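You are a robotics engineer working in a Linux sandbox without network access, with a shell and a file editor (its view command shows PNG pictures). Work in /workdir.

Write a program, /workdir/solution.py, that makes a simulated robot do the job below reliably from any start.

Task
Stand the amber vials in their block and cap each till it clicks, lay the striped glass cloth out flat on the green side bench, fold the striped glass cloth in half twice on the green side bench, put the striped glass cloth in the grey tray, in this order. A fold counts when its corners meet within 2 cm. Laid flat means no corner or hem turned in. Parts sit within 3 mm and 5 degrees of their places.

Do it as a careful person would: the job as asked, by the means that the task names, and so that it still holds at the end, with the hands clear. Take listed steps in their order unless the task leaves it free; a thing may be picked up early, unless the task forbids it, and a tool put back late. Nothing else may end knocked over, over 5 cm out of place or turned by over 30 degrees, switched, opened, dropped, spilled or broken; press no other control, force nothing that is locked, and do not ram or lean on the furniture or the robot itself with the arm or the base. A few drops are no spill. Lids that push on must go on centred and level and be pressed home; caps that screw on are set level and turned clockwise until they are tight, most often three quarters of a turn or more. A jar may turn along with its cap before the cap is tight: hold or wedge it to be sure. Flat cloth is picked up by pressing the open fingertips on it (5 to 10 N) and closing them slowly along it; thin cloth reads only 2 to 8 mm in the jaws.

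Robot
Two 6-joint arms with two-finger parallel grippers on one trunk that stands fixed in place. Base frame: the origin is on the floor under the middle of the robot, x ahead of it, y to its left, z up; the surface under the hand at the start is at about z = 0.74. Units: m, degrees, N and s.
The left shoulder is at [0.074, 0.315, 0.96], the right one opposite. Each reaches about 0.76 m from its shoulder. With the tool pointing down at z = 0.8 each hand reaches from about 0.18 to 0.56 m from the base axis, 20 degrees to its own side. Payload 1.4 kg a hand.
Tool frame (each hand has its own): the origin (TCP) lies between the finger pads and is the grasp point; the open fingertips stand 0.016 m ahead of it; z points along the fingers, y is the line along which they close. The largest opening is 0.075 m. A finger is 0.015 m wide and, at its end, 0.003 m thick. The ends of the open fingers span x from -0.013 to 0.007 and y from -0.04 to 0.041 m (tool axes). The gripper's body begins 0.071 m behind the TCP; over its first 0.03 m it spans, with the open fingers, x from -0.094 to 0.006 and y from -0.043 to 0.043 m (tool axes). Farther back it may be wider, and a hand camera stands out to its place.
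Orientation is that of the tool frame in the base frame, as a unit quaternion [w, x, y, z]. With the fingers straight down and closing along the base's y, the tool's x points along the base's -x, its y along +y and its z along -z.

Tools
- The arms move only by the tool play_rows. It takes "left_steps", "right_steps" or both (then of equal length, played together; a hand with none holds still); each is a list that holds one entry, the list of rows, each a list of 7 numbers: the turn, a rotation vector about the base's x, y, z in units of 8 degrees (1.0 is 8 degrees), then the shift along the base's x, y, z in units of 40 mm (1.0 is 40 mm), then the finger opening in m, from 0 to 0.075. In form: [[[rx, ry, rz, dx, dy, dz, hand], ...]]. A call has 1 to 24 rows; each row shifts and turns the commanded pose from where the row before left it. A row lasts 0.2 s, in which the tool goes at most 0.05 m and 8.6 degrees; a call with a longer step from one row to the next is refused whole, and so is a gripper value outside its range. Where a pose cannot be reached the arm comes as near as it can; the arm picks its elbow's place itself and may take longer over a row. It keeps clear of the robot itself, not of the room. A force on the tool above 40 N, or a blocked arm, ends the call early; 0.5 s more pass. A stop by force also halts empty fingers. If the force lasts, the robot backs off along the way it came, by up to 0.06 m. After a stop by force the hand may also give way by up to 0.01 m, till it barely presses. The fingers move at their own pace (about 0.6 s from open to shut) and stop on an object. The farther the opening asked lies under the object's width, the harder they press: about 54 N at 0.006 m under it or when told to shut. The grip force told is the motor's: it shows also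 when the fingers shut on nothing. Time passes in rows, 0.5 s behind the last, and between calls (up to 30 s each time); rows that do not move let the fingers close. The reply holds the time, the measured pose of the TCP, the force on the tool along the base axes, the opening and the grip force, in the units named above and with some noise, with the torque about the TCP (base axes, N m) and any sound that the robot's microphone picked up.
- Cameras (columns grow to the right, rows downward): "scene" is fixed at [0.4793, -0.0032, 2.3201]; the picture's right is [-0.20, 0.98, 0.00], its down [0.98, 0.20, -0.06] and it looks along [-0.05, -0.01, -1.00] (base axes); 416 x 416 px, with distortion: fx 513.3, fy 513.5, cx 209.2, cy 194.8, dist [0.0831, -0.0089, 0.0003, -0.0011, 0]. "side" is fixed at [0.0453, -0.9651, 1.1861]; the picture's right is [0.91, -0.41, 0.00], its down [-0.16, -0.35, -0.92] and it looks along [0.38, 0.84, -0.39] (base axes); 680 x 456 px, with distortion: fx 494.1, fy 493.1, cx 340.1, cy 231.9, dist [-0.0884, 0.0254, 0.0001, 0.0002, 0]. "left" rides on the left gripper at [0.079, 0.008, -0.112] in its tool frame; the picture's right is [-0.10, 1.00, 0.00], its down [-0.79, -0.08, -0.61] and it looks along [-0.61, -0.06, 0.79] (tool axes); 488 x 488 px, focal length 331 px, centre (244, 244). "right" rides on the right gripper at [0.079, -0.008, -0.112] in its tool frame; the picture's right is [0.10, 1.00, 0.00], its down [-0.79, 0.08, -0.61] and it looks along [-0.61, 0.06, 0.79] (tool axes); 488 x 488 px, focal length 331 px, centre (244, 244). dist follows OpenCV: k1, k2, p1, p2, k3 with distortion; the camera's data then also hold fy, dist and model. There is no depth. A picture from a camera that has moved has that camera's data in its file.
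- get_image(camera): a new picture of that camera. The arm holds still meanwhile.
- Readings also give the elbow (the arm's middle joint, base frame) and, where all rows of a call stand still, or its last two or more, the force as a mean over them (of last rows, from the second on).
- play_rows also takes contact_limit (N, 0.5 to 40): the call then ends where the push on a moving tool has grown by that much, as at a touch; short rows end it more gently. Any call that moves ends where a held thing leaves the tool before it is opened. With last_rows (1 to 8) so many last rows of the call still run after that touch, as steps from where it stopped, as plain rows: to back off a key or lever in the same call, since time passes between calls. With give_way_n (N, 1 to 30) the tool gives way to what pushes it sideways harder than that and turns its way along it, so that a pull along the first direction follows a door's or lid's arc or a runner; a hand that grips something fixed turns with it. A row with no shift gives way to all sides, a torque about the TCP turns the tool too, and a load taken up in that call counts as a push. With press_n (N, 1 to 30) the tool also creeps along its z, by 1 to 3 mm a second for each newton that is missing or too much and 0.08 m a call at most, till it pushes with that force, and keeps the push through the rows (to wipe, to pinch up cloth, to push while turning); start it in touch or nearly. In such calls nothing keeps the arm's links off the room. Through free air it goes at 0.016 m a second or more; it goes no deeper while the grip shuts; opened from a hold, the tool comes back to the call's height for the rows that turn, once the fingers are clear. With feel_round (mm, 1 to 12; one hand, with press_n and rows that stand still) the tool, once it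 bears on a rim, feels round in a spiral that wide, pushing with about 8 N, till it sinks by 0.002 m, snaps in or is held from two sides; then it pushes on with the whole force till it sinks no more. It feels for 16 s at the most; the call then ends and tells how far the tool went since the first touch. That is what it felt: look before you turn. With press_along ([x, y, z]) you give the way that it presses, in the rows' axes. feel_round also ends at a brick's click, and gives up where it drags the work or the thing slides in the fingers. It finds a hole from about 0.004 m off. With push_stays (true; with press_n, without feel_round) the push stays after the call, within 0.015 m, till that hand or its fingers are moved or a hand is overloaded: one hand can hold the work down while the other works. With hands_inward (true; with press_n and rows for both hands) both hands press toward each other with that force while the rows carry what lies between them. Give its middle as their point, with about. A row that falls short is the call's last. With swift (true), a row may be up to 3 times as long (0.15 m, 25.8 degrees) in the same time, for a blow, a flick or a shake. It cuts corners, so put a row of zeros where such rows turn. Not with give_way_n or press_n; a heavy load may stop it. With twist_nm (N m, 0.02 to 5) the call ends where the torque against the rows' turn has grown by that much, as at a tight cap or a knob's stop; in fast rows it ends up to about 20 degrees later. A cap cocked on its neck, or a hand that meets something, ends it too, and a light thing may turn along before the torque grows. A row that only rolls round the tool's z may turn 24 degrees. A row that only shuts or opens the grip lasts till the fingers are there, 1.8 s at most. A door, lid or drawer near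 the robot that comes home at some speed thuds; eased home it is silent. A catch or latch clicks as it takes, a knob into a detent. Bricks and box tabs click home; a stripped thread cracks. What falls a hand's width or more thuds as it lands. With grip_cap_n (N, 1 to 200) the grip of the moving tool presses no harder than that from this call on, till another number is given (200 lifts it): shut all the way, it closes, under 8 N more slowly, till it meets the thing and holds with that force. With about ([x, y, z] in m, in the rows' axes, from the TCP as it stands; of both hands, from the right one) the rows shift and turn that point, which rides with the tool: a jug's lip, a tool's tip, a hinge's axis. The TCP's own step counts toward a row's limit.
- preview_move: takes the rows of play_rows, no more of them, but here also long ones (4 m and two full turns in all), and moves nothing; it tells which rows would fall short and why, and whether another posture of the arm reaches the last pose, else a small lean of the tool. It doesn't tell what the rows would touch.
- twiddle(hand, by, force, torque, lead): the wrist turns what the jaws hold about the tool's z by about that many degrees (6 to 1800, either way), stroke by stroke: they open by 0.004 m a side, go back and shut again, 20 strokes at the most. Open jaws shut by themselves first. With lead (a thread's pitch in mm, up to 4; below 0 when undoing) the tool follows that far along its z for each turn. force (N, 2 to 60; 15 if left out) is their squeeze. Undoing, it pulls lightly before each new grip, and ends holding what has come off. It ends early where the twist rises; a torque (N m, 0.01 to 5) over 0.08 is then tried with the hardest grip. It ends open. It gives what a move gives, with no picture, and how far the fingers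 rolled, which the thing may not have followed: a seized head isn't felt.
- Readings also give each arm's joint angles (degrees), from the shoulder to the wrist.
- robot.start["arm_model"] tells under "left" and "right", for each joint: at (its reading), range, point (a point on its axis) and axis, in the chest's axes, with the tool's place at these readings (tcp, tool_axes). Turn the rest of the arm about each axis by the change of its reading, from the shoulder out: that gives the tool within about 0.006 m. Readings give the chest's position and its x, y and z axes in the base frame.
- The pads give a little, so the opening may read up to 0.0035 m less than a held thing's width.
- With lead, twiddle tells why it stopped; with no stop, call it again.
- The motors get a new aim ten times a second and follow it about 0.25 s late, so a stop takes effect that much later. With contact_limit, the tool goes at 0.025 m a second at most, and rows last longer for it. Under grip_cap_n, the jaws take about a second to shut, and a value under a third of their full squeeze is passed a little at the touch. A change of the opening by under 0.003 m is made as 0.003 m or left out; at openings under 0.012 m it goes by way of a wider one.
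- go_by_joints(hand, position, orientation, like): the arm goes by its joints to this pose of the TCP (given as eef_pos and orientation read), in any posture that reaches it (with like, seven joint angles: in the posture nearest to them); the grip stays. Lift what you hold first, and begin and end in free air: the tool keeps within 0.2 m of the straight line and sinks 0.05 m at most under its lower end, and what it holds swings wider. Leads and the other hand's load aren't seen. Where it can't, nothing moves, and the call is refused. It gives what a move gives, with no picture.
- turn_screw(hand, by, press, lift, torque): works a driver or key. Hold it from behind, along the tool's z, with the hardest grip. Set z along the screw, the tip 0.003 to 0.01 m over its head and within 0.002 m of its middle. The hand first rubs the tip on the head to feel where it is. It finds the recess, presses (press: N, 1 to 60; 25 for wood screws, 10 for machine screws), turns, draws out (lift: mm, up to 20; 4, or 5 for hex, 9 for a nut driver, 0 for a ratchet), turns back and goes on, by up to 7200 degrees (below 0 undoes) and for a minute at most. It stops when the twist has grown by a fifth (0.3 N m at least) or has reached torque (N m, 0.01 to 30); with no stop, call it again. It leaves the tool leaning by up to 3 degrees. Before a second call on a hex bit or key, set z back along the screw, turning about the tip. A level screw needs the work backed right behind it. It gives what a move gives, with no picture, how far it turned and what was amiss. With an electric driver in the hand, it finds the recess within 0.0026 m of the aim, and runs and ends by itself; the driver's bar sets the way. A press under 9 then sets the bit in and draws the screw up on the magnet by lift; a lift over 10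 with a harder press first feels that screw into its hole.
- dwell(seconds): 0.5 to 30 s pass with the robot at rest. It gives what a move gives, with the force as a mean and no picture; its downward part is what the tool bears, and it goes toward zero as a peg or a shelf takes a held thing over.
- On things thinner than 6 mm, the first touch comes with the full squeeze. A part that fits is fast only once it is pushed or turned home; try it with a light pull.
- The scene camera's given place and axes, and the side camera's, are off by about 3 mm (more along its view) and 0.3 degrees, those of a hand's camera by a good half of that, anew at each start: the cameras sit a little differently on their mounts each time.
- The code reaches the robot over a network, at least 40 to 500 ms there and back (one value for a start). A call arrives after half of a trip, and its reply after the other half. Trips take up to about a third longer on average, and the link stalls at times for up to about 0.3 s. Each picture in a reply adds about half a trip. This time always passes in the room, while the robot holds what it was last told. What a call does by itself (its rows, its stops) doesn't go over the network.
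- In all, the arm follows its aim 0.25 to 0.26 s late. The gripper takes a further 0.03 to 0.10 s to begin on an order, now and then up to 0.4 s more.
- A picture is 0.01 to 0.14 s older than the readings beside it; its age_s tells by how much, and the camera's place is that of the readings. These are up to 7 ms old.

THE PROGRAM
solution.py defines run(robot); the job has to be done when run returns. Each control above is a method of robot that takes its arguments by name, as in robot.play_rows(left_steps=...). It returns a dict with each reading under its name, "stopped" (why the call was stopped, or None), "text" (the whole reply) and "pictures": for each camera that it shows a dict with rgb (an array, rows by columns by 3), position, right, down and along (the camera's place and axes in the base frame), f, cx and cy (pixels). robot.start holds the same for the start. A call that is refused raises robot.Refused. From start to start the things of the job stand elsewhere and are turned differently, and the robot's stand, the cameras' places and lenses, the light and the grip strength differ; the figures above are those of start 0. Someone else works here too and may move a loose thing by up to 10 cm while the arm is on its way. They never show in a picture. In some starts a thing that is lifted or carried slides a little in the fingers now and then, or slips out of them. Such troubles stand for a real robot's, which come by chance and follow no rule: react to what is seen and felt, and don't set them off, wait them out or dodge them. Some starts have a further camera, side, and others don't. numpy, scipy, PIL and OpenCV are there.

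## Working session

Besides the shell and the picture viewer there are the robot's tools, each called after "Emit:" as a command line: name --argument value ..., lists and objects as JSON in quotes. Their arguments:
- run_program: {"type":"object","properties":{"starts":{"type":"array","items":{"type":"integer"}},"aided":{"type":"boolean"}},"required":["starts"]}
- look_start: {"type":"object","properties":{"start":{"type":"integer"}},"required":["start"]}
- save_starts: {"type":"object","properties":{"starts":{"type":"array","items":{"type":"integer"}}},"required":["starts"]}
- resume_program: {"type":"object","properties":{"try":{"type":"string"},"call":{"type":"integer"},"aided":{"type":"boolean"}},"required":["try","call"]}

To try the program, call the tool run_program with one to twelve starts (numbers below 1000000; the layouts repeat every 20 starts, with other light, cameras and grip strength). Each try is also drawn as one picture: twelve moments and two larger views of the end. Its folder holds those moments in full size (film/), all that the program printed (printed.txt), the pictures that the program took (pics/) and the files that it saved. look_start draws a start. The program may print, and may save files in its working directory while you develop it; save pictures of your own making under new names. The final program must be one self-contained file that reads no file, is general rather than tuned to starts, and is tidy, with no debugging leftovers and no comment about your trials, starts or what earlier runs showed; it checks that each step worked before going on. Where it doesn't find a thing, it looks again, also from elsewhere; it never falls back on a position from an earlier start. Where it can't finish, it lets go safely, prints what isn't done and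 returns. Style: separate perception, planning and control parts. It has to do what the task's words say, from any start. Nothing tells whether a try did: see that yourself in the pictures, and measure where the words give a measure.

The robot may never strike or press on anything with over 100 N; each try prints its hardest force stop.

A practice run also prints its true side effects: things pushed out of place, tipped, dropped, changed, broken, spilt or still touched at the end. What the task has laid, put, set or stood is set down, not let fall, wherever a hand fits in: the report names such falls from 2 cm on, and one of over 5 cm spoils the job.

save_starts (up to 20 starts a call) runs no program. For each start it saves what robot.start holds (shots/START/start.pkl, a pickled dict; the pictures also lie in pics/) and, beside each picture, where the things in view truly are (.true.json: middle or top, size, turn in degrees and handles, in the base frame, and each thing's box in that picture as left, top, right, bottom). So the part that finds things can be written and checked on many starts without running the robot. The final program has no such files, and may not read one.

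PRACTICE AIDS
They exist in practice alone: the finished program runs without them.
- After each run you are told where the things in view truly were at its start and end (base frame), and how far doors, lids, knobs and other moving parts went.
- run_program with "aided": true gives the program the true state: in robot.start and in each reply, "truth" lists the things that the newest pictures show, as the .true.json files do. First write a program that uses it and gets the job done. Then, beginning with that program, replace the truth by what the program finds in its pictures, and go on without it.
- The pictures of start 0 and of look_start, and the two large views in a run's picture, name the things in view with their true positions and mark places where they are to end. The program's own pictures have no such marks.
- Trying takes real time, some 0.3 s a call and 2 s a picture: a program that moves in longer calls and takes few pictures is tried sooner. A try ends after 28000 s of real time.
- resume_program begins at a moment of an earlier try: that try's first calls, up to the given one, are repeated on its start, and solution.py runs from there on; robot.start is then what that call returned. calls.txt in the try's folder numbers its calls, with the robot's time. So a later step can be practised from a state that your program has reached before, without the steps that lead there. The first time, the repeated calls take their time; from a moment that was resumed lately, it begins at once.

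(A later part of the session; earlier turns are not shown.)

```bash
cd /workdir && cat src/b_ucloth* src/c_uplan* src/d_ucloth*
```

```text
# =====================================================================================================
# Perception: the cloth
# =====================================================================================================

CLOTH_LENGTH, CLOTH_WIDTH, STRIPE_WIDTH = 0.474, 0.336, 0.009
VIAL_TOP = BLOCK_TOP + 0.04


def heap_posts(views, survey):
    """The crumpled cloth as posts: the largest patch where no picture shows the bare bench or a landmark."""
    near, y = survey.bench.pose[0], survey.block.pose[1]
    plan = Plan((near + 0.01, y - 0.7), (near + BENCH_DEPTH - 0.01, y + 0.1), 0.008)
    levels = np.array([greenness(view, plan.pixels(view, BENCH_Z + 0.004)) for view in views])
    mask = np.any(levels < 0.4, axis=0) & ~np.any(levels > 0.6, axis=0)
    mask &= ~survey.block.covers(plan.xy, BLOCK_SIZE, 0.015) & ~survey.tray.covers(plan.xy, TRAY_SIZE, 0.02)
    depth = ndimage.distance_transform_edt(largest(ndimage.binary_opening(mask, iterations=2))) * plan.cell
    return [(*plan.xy[i, j], 0.004, BENCH_Z + min(1.2 * depth[i, j], 0.07)) for i, j in np.argwhere(depth > 0)
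            if depth[i, j] < 0.02 or i % 2 == j % 2 == 0]


def shows_cloth(view, in_tray):
    """Per pixel, 1 on the cloth and 0 on the green bench and on dark things; the tray differs by its cool colour."""
    levels = [1 - view.green / view.bench_green, view.light - view.bench_light + 1.7]
    return np.clip(np.min(levels + [(view.red + view.amber + 0.05) / 0.1] * in_tray, axis=0), 0, 1)


def prism(points, top):
    return np.array([at_height(point, z) for point in points for z in (BENCH_Z, top)])


def hide_vials(view, block):
    for centre in block.placed(hole_centres()):
        view.hide(prism(circle(CAP.radius, 8)[0] + centre, VIAL_TOP), 2)


class ClothMap:
    """The cloth seen from above, pieced together from pictures. If strict, any one picture can rule a place out."""

    def __init__(self, views, survey, strict=False, in_tray=False):
        near, block, tray, self.survey = survey.bench.pose[0], survey.block, survey.tray, survey
        plan = self.plan = Plan((near + 0.002, tray.pose[1] - 0.25), (near + BENCH_DEPTH - 0.01, block.pose[1] + 0.3), 0.002)
        z, weights, layers = BENCH_Z + (0.008 if in_tray else 0.002), [], []
        for view in map(copy.copy, views):
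            view.clear = view.clear.copy()
            hide_vials(view, block)
            view.hide(prism(block.placed(rectangle(BLOCK_SIZE, 0, 1.0, 0)[0]), BLOCK_TOP), 2)
            if not in_tray:
                view.hide(prism(tray.placed(rectangle(TRAY_SIZE, 0, 1.0, 0.008)[0]), TRAY_TOP), 2)
            inside = cv2.distanceTransform(np.pad(view.clear, 1).astype(np.uint8), cv2.DIST_L2, 3)[1:-1, 1:-1]
            images = np.dstack([inside, shows_cloth(view, in_tray), view.red]).astype(np.float32)
            seen = cv2.remap(images, plan.pixels(view, z).astype(np.float32), None, cv2.INTER_LINEAR)
            height, spread = view.position[2] - z, np.sum((plan.xy - view.position[:2]) ** 2, axis=-1)
            weights.append(np.clip(seen[..., 0] / 15 - 0.07, 0, 1) ** 2 * height ** 6 / (height ** 2 + spread) ** 5)
            layers.append(np.moveaxis(seen[..., 1:], -1, 0))
        weights, layers = np.array(weights), np.array(layers)
        self.known = weights.max(axis=0) > 0
        self.cover, self.red = np.sum(weights[:, None] * layers, axis=0) / np.maximum(weights.sum(axis=0), 1e-12)
        if strict:
            self.cover = np.where(weights > 0, layers[:, 0], 1).min(axis=0) * self.known
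        labels, count = ndimage.label(ndimage.binary_opening(self.cover > 0.5))
        striped = np.bincount(labels[self.red > 0.25], minlength=count + 2)[1:]
        self.mask = ndimage.binary_fill_holes(labels == striped.argmax() + 1) & (striped.max() > 60)
        self.cells = np.pad(plan.xy[self.mask], ((0, 0), (0, 1)), constant_values=BENCH_Z)
        self.area = len(self.cells) * plan.cell ** 2 / (CLOTH_LENGTH * CLOTH_WIDTH)
        rims = cv2.findContours(self.mask.astype(np.uint8), cv2.RETR_EXTERNAL, cv2.CHAIN_APPROX_NONE)[0]
        self.outline = np.array([plan.point(index[::-1]) for rim in rims for index in rim[:, 0]]).reshape(-1, 3)

    def at(self, layer, points):
        return ndimage.map_coordinates(layer.astype(np.float32), self.plan.index(points).T, order=1)

    def found(self):
        return self.area > 0.03

    def unseen_rim(self):
        """The points of the outline beyond which the pictures show nothing."""
        rim, survey = self.outline, self.survey
        beside = survey.tray.covers(rim, TRAY_SIZE, 0.02) | survey.block.covers(rim, BLOCK_SIZE, 0.025)
        return rim[(self.at(ndimage.binary_dilation(~self.known, iterations=2), rim) > 0.5) & ~beside]

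    def differs(self, other, point):
        """Whether the two maps disagree about the cloth round this point."""
        both = self.known & other.known & (np.linalg.norm(self.plan.xy - point[:2], axis=-1) < 0.15)
        return ndimage.binary_erosion(both & ((self.cover > 0.5) != (other.cover > 0.5)), iterations=3).sum() > 25

    def inward(self, point, radius=0.05):
        """The direction from a point of the outline into the cloth."""
        return unit(self.cells[np.linalg.norm(self.cells - point, axis=1) < radius].mean(axis=0) - point)

    def tips(self):
        """The points of the outline that stick out, the farthest first."""
        hull = cv2.approxPolyDP(cv2.convexHull(self.outline[:, :2].astype(np.float32)), 0.008, True)[:, 0]
        return sorted((at_height(point, BENCH_Z) for point in hull), key=lambda tip: -norm(tip - self.cells.mean(axis=0)))

    def pairs(self):
        """Pairs (left, right) of tips that leave room for both hands, the farthest apart first."""
        tips = self.tips()
        return sorted(((a, b) for a in tips for b in tips if a[1] - b[1] > 0.29), key=lambda pair: -norm(pair[0] - pair[1]))

    def stripes(self):
        """The points that lie on stripes, and the stripes' bearings there."""
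        slope = np.gradient(ndimage.gaussian_filter(np.clip(self.red, 0, 0.6), 1.0))
        doubled = ndimage.gaussian_filter((slope[0] + 1j * slope[1]) ** 2, 2.5)
        on = self.mask & (self.red > 0.25)
        return self.cells[on[self.mask]], np.degrees(np.angle(-doubled[on])) / 2

    def extreme(self, point, way, radius=0.09):
        """The point of the outline round this one that lies farthest this way."""
        close = self.outline[np.linalg.norm(self.outline - point, axis=1) < radius]
        return close[np.argmax(close @ way)]

    def long_edges(self):
        """(merit, left corner, right corner, side) for each long edge that nothing lies over, as the stripes tell.

        The side is 1 where the cloth lies beyond the edge and -1 where it lies before it."""
        (points, bearings), edges = self.stripes(), []
        for (a, b), side in ((pair, side) for pair in self.pairs() for side in (1, -1)):
            left, right = (self.extreme(tip, way * (a - b) - side * np.cross(a - b, UP)) for tip, way in ((a, 1), (b, -1)))
            length, along = norm(left - right), unit(left - right)
            share, beyond = (points - right) @ along / length, side * (points - right) @ np.cross(along, UP)
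            parallel, band = np.abs(wrap(2 * (bearings - bearing(along)))) < 50, (beyond > -0.015) & (beyond < 0.08)
            one_stripe = STRIPE_WIDTH * 0.14 * length / self.plan.cell ** 2
            good, bad = (np.histogram(share[band & which], 6, (0.08, 0.92))[0] / one_stripe for which in (parallel, ~parallel))
            merit = np.mean(good > 0.45) - 0.5 * bad.mean() - 3 * abs(length - CLOTH_LENGTH)
            if merit > 0.55 and length < 0.505 and np.all(bad < np.maximum(0.35, 0.6 * good)) and np.mean(parallel & (beyond < -0.03)) < 0.1:
                edges.append((merit, left, right, side))
        return edges

    def span(self, point, way, reach=0.35):
        """How far back and how far on the line through a point of the cloth stays on it."""
        steps = np.arange(-reach, reach, 0.0005)
        cover = np.where(ndimage.binary_erosion(self.mask, iterations=2), 1, self.cover)
        return steps[np.nonzero(largest(self.at(cover, point + steps[:, None] * way) > 0.5) | (np.abs(steps) < 0.0004))[0][[0, -1]]]


class Quad:
    """The cloth's outline as four corners: near left, near right, far right and far left."""

    def __init__(self, seen):
        self.seen, rim = seen, seen.outline
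        points, bearings = seen.stripes()
        turn = np.degrees(np.angle(np.exp(4j * np.radians(bearings)).sum())) / 4
        self.ahead, self.left = direction(turn), direction(turn + 90)
        self.stripes_across = np.mean(np.abs(wrap(2 * (bearings - turn))) > 90) > 0.5
        numbers = [int(np.argmax(rim @ direction(turn + angle))) for angle in (135, 225, 315, 45)]
        self.corners = rim[numbers]
        self.centre = self.corners.mean(axis=0)
        self.sides = np.linalg.norm(np.roll(self.corners, -1, axis=0) - self.corners, axis=1)
        self.size = np.ptp(rim @ self.ahead), np.ptp(rim @ self.left)
        self.angles = np.array([self.angle(number) for number in numbers])
        chords = self.corners[:, :2].astype(np.float32)
        offsets = np.array([-cv2.pointPolygonTest(chords, (float(x), float(y)), True) for x, y, _ in rim])
        self.bulge, self.dent = offsets.max(), -offsets.min()

    def angle(self, number, radius=0.035):
        rim = np.roll(self.seen.outline, -number, axis=0)
        beyond = rim[np.linalg.norm(rim - rim[0], axis=1) > radius] - rim[0]
        return float(np.degrees(np.arccos(np.clip(unit(beyond[0]) @ unit(beyond[-1]), -1, 1)))) if len(beyond) else 180.0

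    def midline(self):
        """Where the line that halves the cloth from left to right meets the near and the far edge."""
        depths = np.linspace(*self.seen.span(self.centre, self.ahead), 18)[1:-1]
        spans = np.array([self.seen.span(self.centre + depth * self.ahead, self.left) for depth in depths])
        widths = spans[:, 1] - spans[:, 0]
        weights = np.exp(-(np.minimum(widths - np.percentile(widths, 75), 0) / 0.006) ** 2)
        system = np.vstack([np.column_stack([weights, weights * depths]), (0, 0.08)])
        offset, slope = np.linalg.lstsq(system, np.r_[weights * spans.mean(axis=1), 0], rcond=None)[0]
        centre, way = self.centre + offset * self.left, unit(self.ahead + slope * self.left)
        return centre + self.seen.span(centre, way)[:, None] * way

    def is_open(self):
        """Whether most of the cloth lies open, its long side from left to right."""
        return self.seen.area > 0.85 and self.stripes_across

    def is_flat(self):
        short = np.abs(self.sides - np.tile((CLOTH_LENGTH, CLOTH_WIDTH), 2)) / np.tile((0.025, 0.02), 2)
        return self.seen.area > 0.92 and short.max() < 1 and self.angles.max() < 108 and self.bulge < 0.015 and self.dent < 0.02

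    def is_folded(self, times):
        """Whether the outline is that of the cloth folded in half so many times, with its corners together."""
        depth, width = ((CLOTH_LENGTH / 2, CLOTH_WIDTH), (CLOTH_WIDTH / 2, CLOTH_LENGTH / 2))[times - 1]
        excess = self.sides - np.tile((width, depth), 2)
        return self.stripes_across == (times == 2) and -0.035 < excess.min() and excess.max() < 0.025 and self.bulge < 0.025


# =====================================================================================================
# Planning: holding cloth. A place is (x, y, z, heading, tilt, roll) of a hand's fingertips.
# =====================================================================================================

TIP = vec(0.003, 0.0, 0.016)
AHEAD, LEFT = vec(1, 0, 0), vec(0, 1, 0)
SIDE = {"left": 1.0, "right": -1.0}
MOST_TWIST = 108.0


def other(hand):
    return HANDS[1 - HANDS.index(hand)]


def shifted(place, by):
    return place + np.r_[by, 0, 0, 0]


def least_angle(model, tip, axes_at, most):
    """The smallest angle at which the arm reaches the tip with these axes, or None."""
    def reached(angle):
        R = axes_at(angle)
        return model.margin(tip - R @ TIP, R) > 3

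    good = next((angle for angle in sorted(range(-30, most + 1, 5), key=abs) if reached(angle)), None)
    if good:
        bad = good - 5 * np.sign(good)
        for _ in range(4):
            good, bad = ((good + bad) / 2, bad) if reached((good + bad) / 2) else (good, (good + bad) / 2)
    return good


def level_place(model, point, heading, tilt=0.0):
    """The place with both fingertips level on this point and a tilt as near to the given one as the arm reaches, or None."""
    beyond = at_height(point + 0.012 * direction(model.radial(point)), BENCH_Z + 0.02)
    extra = least_angle(model, beyond, lambda angle: tool_axes(heading, tilt + angle), int(50 - tilt))
    return None if extra is None else vec(*point[:3], heading, tilt + extra, 0)


def leaning(model, tip, axes):
    """The pose with the fingertips here and these axes, but leaning away from the arm's base as far as it must."""
    axis = np.cross(direction(model.radial(tip)), UP)

    def axes_at(angle):
        return rot(np.radians(angle) * axis) @ axes

    angle = least_angle(model, tip, axes_at, 45 if tip[2] < BENCH_Z + 0.04 else 100)
    return None if angle is None else (tip - axes_at(angle) @ TIP, axes_at(angle))


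def carry_pose(model, place):
    return leaning(model, place[:3], tool_axes(*place[3:]))


def moved(model, pose, by):
    """The pose shifted by so much, leaning if it must."""
    p, R = pose
    return leaning(model, p + R @ TIP + by, R) or (p + by, R)


def turned(model, point, heading, tilt=0.0):
    """The place at this point whose heading is as near to the given one as the wrist allows."""
    radial = model.radial(point)
    return vec(*point, radial + np.clip(heading - radial, -MOST_TWIST, MOST_TWIST), tilt, 0)


def reachable(model, places):
    return all(carry_pose(model, place) is not None for a, b in zip(places, places[1:]) for place in np.linspace(a, b, 4))


def plan_carry(model, start, stops, counts):
    """Poses from the start pose through the places, with so many rows from each to the next; None if out of reach."""
    places = np.vstack([np.linspace(a, b, count + 1)[1:] for a, b, count in zip(stops, stops[1:], counts)])
    poses = [carry_pose(model, place) for place in np.vstack([stops[0], places])]
    if any(pose is None for pose in poses):
        return None
    first = rotvec(start[1] @ poses[0][1].T)
    fade = min(1 + np.degrees(norm(first)) / 5, len(places))
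    axes = [rot(first * max(1 - row / fade, 0)) @ R for row, (_, R) in enumerate(poses)][1:]
    return [(place[:3] - R @ TIP, R) for place, R in zip(places, axes)]


def plan_pinch(model, room, point, wish, turn=0.0):
    """(cost, place) for a pinch at the point that closes about across the wished heading and is then turned by so much."""
    cloud, best = hand_cloud(model, 0.06), (np.inf, None)
    for change, flip in ((change, flip) for change in sorted(range(-90, 91, 15), key=abs) for flip in (0, 180)):
        twist = wrap(wish + change + flip - model.radial(point))
        cost = (change / 30) ** 2 + abs(twist) / 300 + max(abs(twist) - 100, abs(twist + turn) - 100, 0) / 20
        place = level_place(model, point, model.radial(point) + twist) if cost < best[0] else None
        if place is not None:
            gap = room.clearance(point + (cloud - TIP) @ tool_axes(*place[3:]).T)
            cost += abs(place[4]) / 25 + (3 * max(1 - gap / 0.01, 0)) ** 2
            best = (cost, place) if cost < best[0] else best
    return best


def plan_lay(end, way, hang, run, lean=0.0):
    """Places for laying what hangs this far below the fingertips, as they go so far along the way to the end.

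    The path is shallow where the cloth touches down, so that its end trails and does not curl under."""
    ramp = np.clip(run - hang + 0.045, 0.09, 0.16)
    roll = lean * np.sign(np.cross(way, direction(end[3]))[2])
    return [shifted(end, (hang + 0.018) * UP - run * way), shifted(end, (hang - 0.035) * UP - (run - ramp) * way),
            end + (0, 0, 0.008 + 0.0002 * lean, 0, 0, roll)]


class Fingertips:
    """Pinches cloth, carries it and lets it go."""

    def __init__(self, arms):
        self.arms, self.angles = arms, {hand: np.zeros(3) for hand in HANDS}

    def place(self, hand):
        p, R = self.arms.goal[hand]
        return vec(*(p + R @ TIP), *self.angles[hand])

    def tip(self, hand):
        p, R = self.arms.pose(hand)
        return p + R @ TIP

    def apart(self):
        return norm(self.tip("left") - self.tip("right"))

    def holds(self, hand):
        return self.arms.jaws[hand] == 0 and self.arms.opening(hand) > 0.0002

    def through(self, stations, speed):
        stopped = self.arms.through(stations, speed=speed)
        if stopped:
            raise Trouble("the hands were stopped: " + stopped)

    def go(self, poses, jaws=OPEN):
        """Takes empty hands to {hand: pose}, well above all that is on the bench."""
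        arms, height = self.arms, BENCH_Z + 0.12

        def high(hand, pose):
            return pose if pose[0][2] > height - 0.01 else moved(arms.model[hand], pose, (height - pose[0][2]) * UP)

        stations = [{h: high(h, arms.goal[h]) for h in poses if arms.goal[h][0][2] <= height - 0.01},
                    {h: (*high(h, pose), jaws) for h, pose in poses.items()},
                    {h: pose for h, pose in poses.items() if pose[0][2] <= height - 0.01}]
        self.through([station for station in stations if station], 0.22)

    def park(self, *hands):
        self.go({hand: lookout(self.arms.model[hand], 45, 45) for hand in hands})

    def carry(self, *stops, speed=0.15):
        """Moves hands that hold the cloth through stops, each {hand: place}."""
        arms, hands = self.arms, list(stops[0])
        places = {h: np.array([self.place(h)] + [stop[h] for stop in stops]) for h in hands}
        steps = [np.diff(places[h], axis=0) for h in hands]
        seconds = np.max([np.maximum(np.linalg.norm(s[:, :3], axis=1) / speed, np.linalg.norm(s[:, 3:], axis=1) / 35)
                          for s in steps], axis=0)
        counts = np.maximum(np.ceil(seconds / ROW_TIME), 1).astype(int)
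        poses = {h: plan_carry(arms.model[h], arms.goal[h], places[h], counts) for h in hands}
        if any(track is None for track in poses.values()):
            note(places)
            raise Trouble("a place is out of reach")
        self.angles.update({h: places[h][-1, 3:] for h in hands})
        stopped = arms.follow({h: [(p, R, 0.0) for p, R in poses[h]] for h in hands})
        if stopped:
            raise Trouble("the hands were stopped: " + stopped)
        if not all(map(self.holds, hands)):
            raise Trouble("the cloth slipped out of the fingers")

    def over(self, places, height):
        """The poses at this height over {hand: place}."""
        poses = {h: (place[:3] - R @ TIP, R) for h, place in places.items() for R in [tool_axes(*place[3:])]}
        return {h: (p + height * UP, R) if height < 0.021 else moved(self.arms.model[h], (p, R), height * UP)
                for h, (p, R) in poses.items()}

    def hover(self, places, wide):
        """Brings the open fingertips close over {hand: place}."""
        self.go(self.over(places, 0.05), wide)
        self.through([self.over(places, 0.015)], 0.1)
        self.arms.settle(*places, within=0.002)

    def rub(self, places, first, last, newtons):
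        """Presses the fingertips down, slowly changes their opening, and lifts them a little.

        Two hands meanwhile move along the line between them, so that they neither pull nor push the cloth there."""
        arms, drift = self.arms, {hand: np.zeros(3) for hand in places}
        for hand in places if len(places) > 1 else ():
            way = unit((places[other(hand)] - places[hand])[:3])
            drift[hand] = (first - last) / 2 * abs(direction(places[hand][3] + 90) @ way) * way
        self.through([self.over(places, -0.001)], 0.04)
        arms.push({h: -newtons * UP for h in places}, rows=2)
        note("  pressed", *[(h[0], np.round((self.tip(h) - places[h][:3]) * 1e3), np.round(places[h][3:5]), arms.force(h)[2]) for h in places])
        parts = np.r_[np.linspace(0, 1, int(abs(last - first) / 0.007) + 2)[1:], 1, 1]
        if arms.send({h: [(arms.told[h][0] + s * drift[h], arms.told[h][1], first + s * (last - first)) for s in parts] for h in places}):
            arms.push({h: -newtons * UP for h in places}, rows=2)
            arms.hold({h: last for h in places}, rows=4)
        self.through([self.over({h: shifted(place, drift[h]) for h, place in places.items()}, 0.02)], 0.06)
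        self.angles.update({h: place[3:] for h, place in places.items()})

    def pinch(self, places, wide):
        self.rub(places, wide, 0.0, OPT["press"])
        note("  lifted", *[(h[0], self.arms.opening(h)) for h in places])
        if not all(map(self.holds, places)):
            raise Trouble("the fingers did not catch the cloth")

    def smooth_out(self, hands, wide):
        """Lets go of cloth that is held just over the bench, and draws out the pleat that the pinch made."""
        places = {h: level_place(self.arms.model[h], at_height(self.place(h), BENCH_Z), *self.angles[h][:2]) for h in hands}
        if any(place is None for place in places.values()):
            return self.release(*hands)
        self.through([self.over(places, 0.008)], 0.06)
        self.rub(places, 0.0, wide, OPT["unpress"])

    def release(self, *hands):
        """Opens the fingers and draws them back."""
        arms = self.arms
        arms.send({h: [(*arms.told[h], opening) for opening in (0.008, 0.016, 0.025)] for h in hands})
        arms.through([{h: moved(arms.model[h], arms.goal[h], 0.01 * UP - 0.045 * arms.goal[h][1][:, 2]) for h in hands}], speed=0.1)
```

```bash
cd /workdir && cat src/a_geom* src/c_plan* src/d_ctrl*
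```

```text
import copy

import cv2
import numpy as np
from scipy import ndimage
from scipy.optimize import least_squares, linear_sum_assignment
from scipy.spatial.transform import Rotation

# =====================================================================================================
# Geometry and kinematics
# =====================================================================================================

HANDS = ("left", "right")
BENCH_Z = 0.74
OPEN = 0.075
UP = np.array([0.0, 0.0, 1.0])
DOWN = np.diag([-1.0, 1.0, -1.0])


def vec(*values):
    return np.array(values, float)


def unit(v):
    v = np.asarray(v, float)
    return v / max(np.linalg.norm(v), 1e-12)


def norm(v):
    return float(np.linalg.norm(v))


def at_height(p, z):
    return vec(p[0], p[1], z)


def rot(v):
    return cv2.Rodrigues(np.asarray(v, float))[0]


def rotvec(R):
    return Rotation.from_matrix(R).as_rotvec()


def wrap(degrees):
    return (degrees + 180.0) % 360.0 - 180.0


def bearing(v):
    return float(np.degrees(np.arctan2(v[1], v[0])))


def direction(degrees):
    return vec(np.cos(np.radians(degrees)), np.sin(np.radians(degrees)), 0.0)


def tool_axes(heading, tilt=0.0, roll=0.0):
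    """Fingers down, swung by tilt toward the heading (where the hand camera looks), rolled about the heading."""
    h, t, r = np.radians([heading, tilt, roll])
    return rot([0, 0, h]) @ rot([r, 0, 0]) @ rot([0, -t, 0]) @ DOWN


class Kinematics:
    """One arm's joint chain, from the arm model that the robot reports."""

    def __init__(self, model, chest):
        used = [0, 1, 3, 4, 5, 6]
        points = np.array(model["point"], float)[used] + chest
        axes = np.array([unit(model["axis"][i]) for i in used])
        tcp, R = np.array(model["tcp"], float) + chest, np.array(model["tool_axes"], float).T
        for j, angle in enumerate(np.radians(np.array(model["at"])[used])):
            back = rot(-angle * axes[j])
            points[j + 1:] = points[j] + (points[j + 1:] - points[j]) @ back.T
            axes[j + 1:] = axes[j + 1:] @ back.T
            tcp, R = points[j] + back @ (tcp - points[j]), back @ R
        self.points, self.axes, self.tcp, self.R = points, np.round(axes), tcp, np.round(R)
        self.limits = np.radians(np.array(model["range"], float)[used])
        self.base = points[0, :2]
        self.wrist = vec(points[5, 0], points[0, 1], points[5, 2])
        self.wrist_in_tool = self.R.T @ (self.wrist - tcp)

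    def chain(self, q):
        """Joint points, joint axes, TCP and tool axes at joint angles q (radians)."""
        R, shift = np.eye(3), np.zeros(3)
        points, axes = np.empty((6, 3)), np.empty((6, 3))
        for j in range(6):
            points[j], axes[j] = R @ self.points[j] + shift, R @ self.axes[j]
            R = R @ rot(q[j] * self.axes[j])
            shift = points[j] - R @ self.points[j]
        return points, axes, R @ self.tcp + shift, R @ self.R

    def forward(self, q):
        return self.chain(q)[2:]

    def solve(self, p, R, offsets=0.0):
        """Joint angles for a tool pose, and how far (degrees) the tightest joint stays inside its range."""
        P = self.points
        wrist = p + R @ self.wrist_in_tool
        out = wrist[:2] - self.base
        swing = np.arctan2(out[1], out[0])
        local = rot([0, 0, -swing]) @ R
        pitch = np.arctan2(local[0, 2], local[2, 2]) % (2 * np.pi)
        yaw = np.arccos(np.clip(local[1, 2] * self.R[1, 2], -1, 1))
        rest = (rot([0, pitch, 0]) @ rot(yaw * self.axes[4])).T @ local @ self.R.T
        roll = np.arctan2(rest[0, 2], rest[0, 0])
        last = self.wrist[2] - P[3, 2]
        r = np.hypot(*out) - (P[1, 0] - P[0, 0]) - last * np.sin(pitch)
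        z = wrist[2] - P[1, 2] - last * np.cos(pitch)
        upper, fore = P[2, 2] - P[1, 2], np.hypot(*(P[3] - P[2])[[0, 2]])
        cosine = (r * r + z * z - upper ** 2 - fore ** 2) / (2 * upper * fore)
        bend = np.arccos(np.clip(cosine, -1, 1))
        shoulder = np.arctan2(r, z) - np.arctan2(fore * np.sin(bend), upper + fore * np.cos(bend))
        elbow = bend - np.arctan2(*(P[3] - P[2])[[0, 2]])
        q = vec(swing * self.axes[0, 2], shoulder, elbow, pitch - shoulder - elbow, yaw, roll)
        read = q - offsets
        margin = min((read - self.limits[:, 0]).min(), (self.limits[:, 1] - read).min(), (bend - 0.2) / 2)
        return q, float(np.degrees(margin)) - 100 * max(cosine - 1, 0)

    def radial(self, p):
        return bearing(np.asarray(p)[:2] - self.base)

    def distance(self, p):
        return norm(np.asarray(p)[:2] - self.base)


class ArmModel(Kinematics):
    """Kinematics with what calibration finds: joint offsets, sag, the camera's seat and the error at mid-reach."""

    USUAL = np.r_[np.radians([0, -0.3, 0.8, 0, 0, 0, 0.45, 0.15]), np.zeros(9)]
    SPREAD = np.r_[np.radians([0.6, 0.5, 0.8, 2.0, 2.0, 2.0, 0.25, 0.15]), 0.0018, 0.0018, 0.0025, [0.003] * 3,
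                   [0.002] * 3]

    def __init__(self, start, hand):
        super().__init__(start["arm_model"][hand], np.array(start["chest position"], float))
        picture, model = start["pictures"][hand], start["arm_model"][hand]
        tool = Rotation.from_matrix(np.array(model["tool_axes"], float).T).as_matrix()
        camera = Rotation.from_matrix(np.column_stack([picture[k] for k in ("right", "down", "along")])).as_matrix()
        self.seat = tool.T @ (np.array(picture["position"]) - start[hand + "_eef_pos"]), tool.T @ camera
        self.errors = self.USUAL.copy()
        self.middle = vec(self.base[0] + 0.39, self.base[1], 0.8)
        self.middle_joints, self.shifts = self.solve(self.middle, DOWN)[0], {}

    def shift(self):
        """The offset of the whole arm with which its error at mid-reach is the calibrated one."""
        key, q = self.errors[:8].tobytes(), self.middle_joints
        if key not in self.shifts:
            self.shifts = {key: self.middle - self.forward(q + self.deviation(q))[0]}
        return self.shifts[key] + self.errors[14:]

    def deviation(self, q):
        e = self.errors
        return e[:6] + vec(0, e[6] * (np.sin(q[1]) - 0.6), 0, e[7] * np.tanh(4 * np.sin(q[1:4].sum())), 0, 0)

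    def pose(self, q):
        """The tool's true pose at the joint readings q."""
        p, R = self.forward(q + self.deviation(q))
        return p + self.shift(), R

    def joints(self, p, R):
        """The joint readings at which the tool truly has this pose."""
        q = self.solve(p - self.shift(), R)[0]
        return q - self.deviation(q - self.deviation(q))

    def margin(self, p, R):
        return self.solve(p - self.shift(), R, self.errors[:6])[1]

    def true_seat(self):
        return self.seat[0] + self.seat[1] @ self.errors[8:11], self.seat[1] @ rot(self.errors[11:14])

    def camera(self, p, R):
        position, axes = self.true_seat()
        return p + R @ position, R @ axes


FINGERTIPS = np.array([[0.004, -0.0395, 0.0139], [0.004, 0.0395, 0.0139]])


def gripper_slabs(opening):
    """The fingers and the gripper's body as convex pieces of eight corners each, in the tool's axes."""
    fin = [(0.016, -0.007, 0.003), (-0.004, -0.024, 0.009), (-0.026, -0.05, 0.017), (-0.045, -0.094, 0.028),
           (-0.058, -0.094, 0.028)]
    slabs = [[(x, side * (opening / 2 + y), z) for z, far, thick in pair for x in (0.007, far) for y in (0, thick)]
             for pair in zip(fin, fin[1:]) for side in (-1, 1)]
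    for zs, half in (((-0.056, -0.068), opening / 2 + 0.028), ((-0.068, -0.085), 0.048)):
        slabs.append([(x, y, z) for z in zs for x in (0.007, -0.094) for y in (-half, half)])
    return np.array(slabs)


# =====================================================================================================
# Planning: paths, views and grips
# =====================================================================================================

def line(model, start, end, count):
    """Poses from start to end: straight where the arm can, else by way of its joints."""
    (p0, R0), (p1, R1) = start, end
    turn, parts = rotvec(R1 @ R0.T), np.arange(1, count + 1) / count
    poses = [(p0 + (p1 - p0) * s, rot(turn * s) @ R0) for s in parts]
    if min(model.margin(p, R) for p, R in poses) < min(model.margin(p0, R0), model.margin(p1, R1), 1.5) - 0.2:
        q0, q1 = model.joints(p0, R0), model.joints(p1, R1)
        poses = [model.pose(q0 + (q1 - q0) * s) for s in parts]
    return poses


def plan_rows(models, poses, jaws, stations, speed, turn_speed=38.0):
    """One (position, axes, opening) per row and hand, from the present poses through the stations."""
    hands = [h for h in HANDS if any(h in station for station in stations)]
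    tracks, jaws = {h: [] for h in hands}, dict(jaws)
    for station in stations:
        goals = {h: (np.asarray(station[h][0], float), station[h][1]) if h in station else poses[h] for h in hands}
        jaws.update({h: station[h][2] for h in station if len(station[h]) > 2})
        count = 1
        while True:
            lines = {h: line(models[h], poses[h], goals[h], count) for h in hands}
            excess = max(max(norm(b[0] - a[0]) / speed, np.degrees(norm(rotvec(b[1] @ a[1].T))) / turn_speed)
                         for h in hands for a, b in zip([poses[h]] + lines[h], lines[h])) / 0.2
            if excess <= 1.0 or count > 200:
                break
            count = max(count + 1, int(np.ceil(count * excess)))
        for h in hands:
            tracks[h] += [(p, R, jaws[h]) for p, R in lines[h]]
        poses = goals
    return tracks


def lookout(model, outward, heading):
    """A high pose near the arm's base, turned this many degrees to the arm's own side."""
    side = np.sign(model.base[1])
    return at_height(model.base, 1.0) + 0.22 * direction(side * outward), tool_axes(side * heading, 5)


def gaze(model, target, distance, turn=0.0, tilt=0.0, row=120):
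    """A pose from which the hand camera sees the target clear of the fingers, as near to the wishes as the arm gets."""
    sight = model.seat[1] @ unit([0, (row - 244) / 331, 1])
    options = [(abs(t - tilt) + 0.3 * abs(a - turn), t, a) for t in range(-20, 61, 4) for a in turn + np.arange(-90, 91, 15)]
    for _, t, a in sorted(options):
        R = tool_axes(model.radial(target) + a, t)
        p = target - R @ (distance * sight + model.seat[0])
        if p[2] > BENCH_Z + 0.10 and model.margin(p, R) > 3 and model.distance(p) > 0.17:
            return p, R
    return None


def hand_cloud(model, opening):
    """Points on the fingers, the gripper's body, the wrist and the camera, in the tool's axes."""
    corners = gripper_slabs(opening).reshape(-1, 2, 2, 2, 3)
    steps = [np.array([(1 - s, s) for s in np.linspace(0, 1, n)]) for n in (4, 5, 2)]
    points = np.einsum("ai,bj,ck,nijkx->nabcx", *steps, corners).reshape(-1, 3)
    wrist = [circle(0.036, 10)[0] + (0, 0, z) for z in (-0.1, -0.13, -0.16)]
    camera = model.seat[0] + np.array(np.meshgrid(*[(-0.013, 0.013)] * 3)).reshape(3, -1).T
    rod = np.linspace(model.seat[0], (0.02, 0, model.seat[0][2]), 5) + (0, 0, 0.008)
    return np.vstack([points, *wrist, camera, rod])


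class Room:
    """What a hand must keep clear of: posts (x, y, radius, top) on the bench, and the wall behind it."""

    def __init__(self, posts, survey):
        self.posts, self.wall = np.array(posts, float).reshape(-1, 4), survey.bench.pose[0] + BENCH_DEPTH
        self.on_bench = lambda spot: survey.ends[0] + 0.06 < spot[1] < survey.ends[1] - 0.06

    def clearance(self, points):
        beside = np.linalg.norm(points[:, None, :2] - self.posts[:, :2], axis=2) - self.posts[:, 2]
        return min(np.maximum(beside, 2 * (points[:, 2:] - self.posts[:, 3])).min(initial=1.0), self.wall - points[:, 0].max())


class Grip:
    """How an upright part is held: the tool's tilt, and the part's foot in the tool's axes."""

    def __init__(self, kind, tilt):
        sine, cosine = np.sin(np.radians(tilt)), np.cos(np.radians(tilt))
        point = vec(-0.002, 0, 0.007) if kind is VIAL else vec(0.0005, 0, 0.0105)
        height = 0.035 if kind is VIAL else 0.002 + 0.0055 * cosine + 0.0065 * abs(sine)
        self.kind, self.tilt, self.foot = kind, tilt, point + height * vec(sine, 0, cosine)
        self.wide, self.loose = 2 * kind.radius + 0.016, 2 * kind.radius + 0.007

    def pose(self, foot, heading):
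        R = tool_axes(heading, self.tilt)
        return foot - R @ self.foot, R

    def placed(self, tool):
        """Foot and axis of the part when the tool has this pose."""
        return tool[0] + tool[1] @ self.foot, tool[1] @ tool_axes(0, self.tilt)[2]

    def see(self, view):
        """Measures how the part sits in the fingers. Tells whether it was made out."""
        (p, R), (foot, axis), kind = view.tool, self.placed(view.tool), self.kind
        best = kind.fit(view, foot, axis, R, (0.0012, 0.0005, 0.0005, 0.006))
        if best[2] < 0.7:
            pivot = p + R @ vec(0, 0, 0.009)
            tries = [(pivot + turn @ (foot - pivot) + R @ shift, turn @ axis)
                     for turn in (rot(lean * R[:, 1]) for lean in (0, -0.2, 0.2, -0.4, 0.4))
                     for shift in ((0, 0, 0), (0, 0, 0.005), (0, 0, 0.01), (-0.005, 0, 0), (0.005, 0, 0))]
            slid = max((kind.fit(view, *start, R, (0.003, 0.0005, 0.003, 0.1)) for start in tries), key=lambda fit: fit[2])
            best = slid if slid[2] > best[2] + 0.25 else best
        note("  held", (R.T @ (best[0] - p) - self.foot) * 1e3, "lean %.1f" % np.degrees(np.cross(axis, best[1]) @ R[:, 1]), "%.2f" % best[2])
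        if best[2] > 0.45:
            axis = R.T @ best[1]
            self.foot, self.tilt = R.T @ (best[0] - p), float(np.degrees(np.arctan2(-axis[0], -axis[2])))
        view.hide(kind.hull(*self.placed(view.tool)), 3)
        return best[2] > 0.45

    def best_heading(self, model, foot, opening, room, across=None):
        """(cost, heading) of the best way to hold the hand at a part that stands here, if given across the block."""
        cloud, best = hand_cloud(model, opening), (np.inf, None)
        wish, most, space = (model.radial(foot), 130, 0.012) if across is None else (across, 40, 0.006)
        for turn in sorted(range(-most, most + 1, 10), key=abs):
            p, R = self.pose(foot, wish + turn)
            cost = 0.01 * abs(turn)
            margin = min(model.margin(p + z * UP, R) for z in (0.0, 0.085))
            if cost < best[0] and margin > 1.5:
                points = p + cloud @ R.T
                gap = min(room.clearance(points), points[cloud[:, 2] < -0.05, 2].min() - BENCH_Z - 0.004)
                best = min(best, (cost + max(6 - margin, 0) / 3 + (3 * max(1 - gap / space, 0)) ** 2, wish + turn))
        return best


def plan_pick(model, kind, source, room, target, across):
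    """(cost, grip, heading) for taking a part so that it can also be put on the target, if there is one."""
    best = (np.inf, None, None)
    for tilt in (5, 0, 10, 15, -5, 20, -10, 25, 30, -15, 35, -20, 40, 45, 50):
        grip, cost = Grip(kind, tilt), abs(tilt - 3) / 15
        if cost < best[0]:
            take, heading = grip.best_heading(model, source, grip.wide, room)
            if target is not None and cost + take < best[0]:
                cost += grip.best_heading(model, target, grip.loose, room, across)[0]
            if cost + take < best[0]:
                best = (cost + take, grip, heading)
    return best


def free_spot(model, grip, room):
    """(foot, heading) for setting a held part down within easy reach and apart from everything."""
    spots = [at_height(model.base, BENCH_Z) + r * direction(a) for r in np.arange(0.26, 0.5, 0.03) for a in range(-50, 51, 8)]
    spots = [(max(0.06 - room.clearance(spot[None] - UP), 0) * 100 + abs(model.distance(spot) - 0.36) * 10, tuple(spot))
             for spot in spots if spot[0] > room.wall - BENCH_DEPTH + 0.05 and room.on_bench(spot)]
    options = [(cost + best[0], spot, best[1]) for cost, spot in sorted(spots)[:12]
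               for best in [grip.best_heading(model, vec(*spot), grip.wide, room)] if best[1] is not None]
    return (vec(*min(options)[1]), min(options)[2]) if options else None


# =====================================================================================================
# Control
# =====================================================================================================

ROW_SHIFT, ROW_TURN, ROW_TIME, ROWS_PER_CALL = 0.04, 8.0, 0.2, 24
JOINT_STIFFNESS = vec(80, 80, 80, 10, 10, 10)


class Trouble(Exception):
    """A step that did not work."""


class Friction:
    """How far an arm's joints trail their command: by an offset, and by a lag against the way each last moved."""

    def __init__(self):
        self.state = np.column_stack([np.zeros(6), np.radians([0.18, 0.8, 0.55, 0.4, 0.35, 0.3])])
        self.doubt = np.tile(np.diag(np.radians([0.3, 0.1]) ** 2), (6, 1, 1))
        self.side = np.zeros(6)

    def commands(self, at, command, path):
        """Joint commands with which joints that stand at these angles follow the path."""
        commands = []
        for wanted in path:
            moving = np.abs(wanted - at) > np.radians(0.06)
            self.side, at = np.where(moving, np.sign(wanted - at), self.side), np.where(moving, wanted, at)
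            command = np.where(moving, wanted + self.state[:, 0] + self.side * self.state[:, 1], command)
            commands.append(command)
        return commands

    def blur(self, degrees):
        self.doubt[:, 0, 0] += np.radians(degrees) ** 2

    def learn(self, trail):
        for j in np.nonzero(self.side)[0]:
            slope = vec(1, self.side[j])
            gain = self.doubt[j] @ slope / (slope @ self.doubt[j] @ slope + np.radians(0.18) ** 2)
            self.state[j] += gain * (trail[j] - slope @ self.state[j])
            self.doubt[j] += np.diag(np.radians([0.04, 0.01]) ** 2) - np.outer(gain, slope @ self.doubt[j])


class Arms:
    """Moves the two hands. All poses are true ones; the arm models turn them into the robot's own."""

    def __init__(self, robot):
        self.robot, self.reading, self.heard = robot, robot.start, ""
        self.model = {h: ArmModel(robot.start, h) for h in HANDS}
        self.friction = {h: Friction() for h in HANDS}
        self.told = {h: self.read(h) for h in HANDS}
        self.goal = {h: self.pose(h) for h in HANDS}
        self.jaws = {h: OPEN for h in HANDS}

    def read(self, hand):
        w, x, y, z = self.reading[hand + "_orientation"]
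        return np.array(self.reading[hand + "_eef_pos"], float), Rotation.from_quat([x, y, z, w]).as_matrix()

    def joints(self, hand):
        return self.model[hand].solve(*self.read(hand))[0]

    def pose(self, hand):
        return self.model[hand].pose(self.joints(hand))

    def opening(self, hand):
        return float(self.reading[hand + "_opening"])

    def force(self, hand):
        return np.array(self.reading.get(hand + "_mean force", self.reading[hand + "_force"]), float)

    def picture(self, camera, **options):
        picture = self.robot.get_image(camera=camera)["pictures"][camera]
        return HandView(picture, self.model[camera], self.opening(camera), **options) if camera in HANDS else View(picture)

    def send(self, tracks, **options):
        """Plays one commanded (position, axes, opening) per row and hand. Tells why it stopped, if it did."""
        rows, paths = {h: [] for h in tracks}, {h: [self.told[h]] for h in tracks}
        for row in zip(*tracks.values()):
            steps = {h: (rotvec(R @ paths[h][-1][1].T), p - paths[h][-1][0]) for h, (p, R, _) in zip(tracks, row)}
            parts = int(max(max(np.degrees(norm(turn)) / 8.5, norm(shift) / 0.049) for turn, shift in steps.values())) + 1
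            for (hand, (turn, shift)), (_, _, jaws) in list(zip(steps.items(), row)) * parts:
                values = *np.degrees(turn) / parts / ROW_TURN, *shift / parts / ROW_SHIFT, np.clip(jaws, 0, OPEN)
                rows[hand].append([round(float(v), 6) for v in values])
                paths[hand].append((paths[hand][-1][0] + shift / parts, rot(turn / parts) @ paths[hand][-1][1]))
        count, self.heard = len(next(iter(rows.values()))), ""
        size = int(np.ceil(count / np.ceil(count / ROWS_PER_CALL)))
        for first in range(0, count, size):
            self.reading = self.robot.play_rows(**{h + "_steps": [rows[h][first:first + size]] for h in rows}, **options)
            self.heard += self.reading["text"]
            for hand in rows:
                self.jaws[hand], self.told[hand] = rows[hand][first:first + size][-1][6], paths[hand][first:first + size + 1][-1]
            stopped = self.reading["stopped"] or next((key for key in self.reading if "out of reach" in key), None)
            if stopped:
                self.relax(*rows)
                return stopped
        return None

    def relax(self, *hands):
        """Makes the pose that a hand has got to its command and its goal, so that it no longer presses or pulls."""
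        for hand in hands:
            at, self.told[hand] = self.reading, self.read(hand)
            try:
                self.reading = self.robot.go_by_joints(hand=hand, position=at[hand + "_eef_pos"],
                                                       orientation=at[hand + "_orientation"], like=at[hand + "_joint angles"])
            except self.robot.Refused:
                self.friction[hand].blur(1.0)
            self.goal[hand], self.friction[hand].side = self.pose(hand), np.zeros(6)

    def follow(self, tracks, **options):
        """Leads the hands along true (position, axes, opening) rows, allowing for the joints' friction."""
        commanded = {}
        for hand, track in tracks.items():
            model, path = self.model[hand], [self.model[hand].joints(p, R) for p, R, _ in track]
            commands = self.friction[hand].commands(self.joints(hand), model.solve(*self.told[hand])[0], path)
            commanded[hand] = [(*model.forward(q), row[2]) for q, row in zip(commands, track)]
            self.friction[hand].blur(0.1 * min(norm(path[-1] - self.joints(hand)), 1.0))
            self.goal[hand] = track[-1][:2]
        return self.send(commanded, **options)

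    def through(self, stations, speed=0.2, **options):
        """Moves through stations, each {hand: (position, axes[, opening])}; the hands arrive together."""
        return self.follow(plan_rows(self.model, self.goal, self.jaws, stations, speed), **options)

    def move(self, hand, p, R=None, jaws=None, **options):
        R = self.goal[hand][1] if R is None else R
        return self.through([{hand: (p, R, self.jaws[hand] if jaws is None else jaws)}], **options)

    def shift(self, hand, by, **options):
        return self.move(hand, self.goal[hand][0] + by, **options)

    def hold(self, jaws, rows=1, **options):
        """Keeps the commands and sets the {hand: opening}."""
        return self.send({h: [(*self.told[h], jaws[h])] * rows for h in jaws}, **options)

    def settle(self, *hands, within=0.001, tries=2):
        """Brings hands that are in free air closer to their goals."""
        for attempt in range(tries + 1):
            tracks = {}
            for hand in hands:
                self.friction[hand].learn(self.model[hand].solve(*self.told[hand])[0] - self.joints(hand))
                (p, R), (goal, axes) = self.pose(hand), self.goal[hand]
                if norm(p - goal) > within or norm(rotvec(R @ axes.T)) > 12 * within:
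                    tracks[hand] = [(goal, axes, self.jaws[hand])]
            if not tracks or attempt == tries or self.follow(tracks):
                return

    def lead(self, hand, force):
        """By how much the joints' commands must lead the joints for this force at the TCP."""
        points, axes, tcp, _ = self.model[hand].chain(self.joints(hand))
        return np.cross(axes, tcp - points) @ force / JOINT_STIFFNESS

    def push(self, forces, rows=4):
        """Adds {hand: force} to what the hands exert."""
        tracks = {}
        for hand, force in forces.items():
            model, lead = self.model[hand], self.lead(hand, force)
            told = model.solve(*self.told[hand])[0]
            tracks[hand] = [(*model.forward(told + lead * min(k / rows, 1)), self.jaws[hand]) for k in range(1, rows + 2)]
        return self.send(tracks)

    def feel_down(self, hand, newtons):
        """Presses what is held down and feels round until it sinks."""
        if not self.hold({hand: self.jaws[hand]}, rows=2, press_n=newtons, press_along=[0, 0, -1], feel_round=5):
            self.relax(hand)
```

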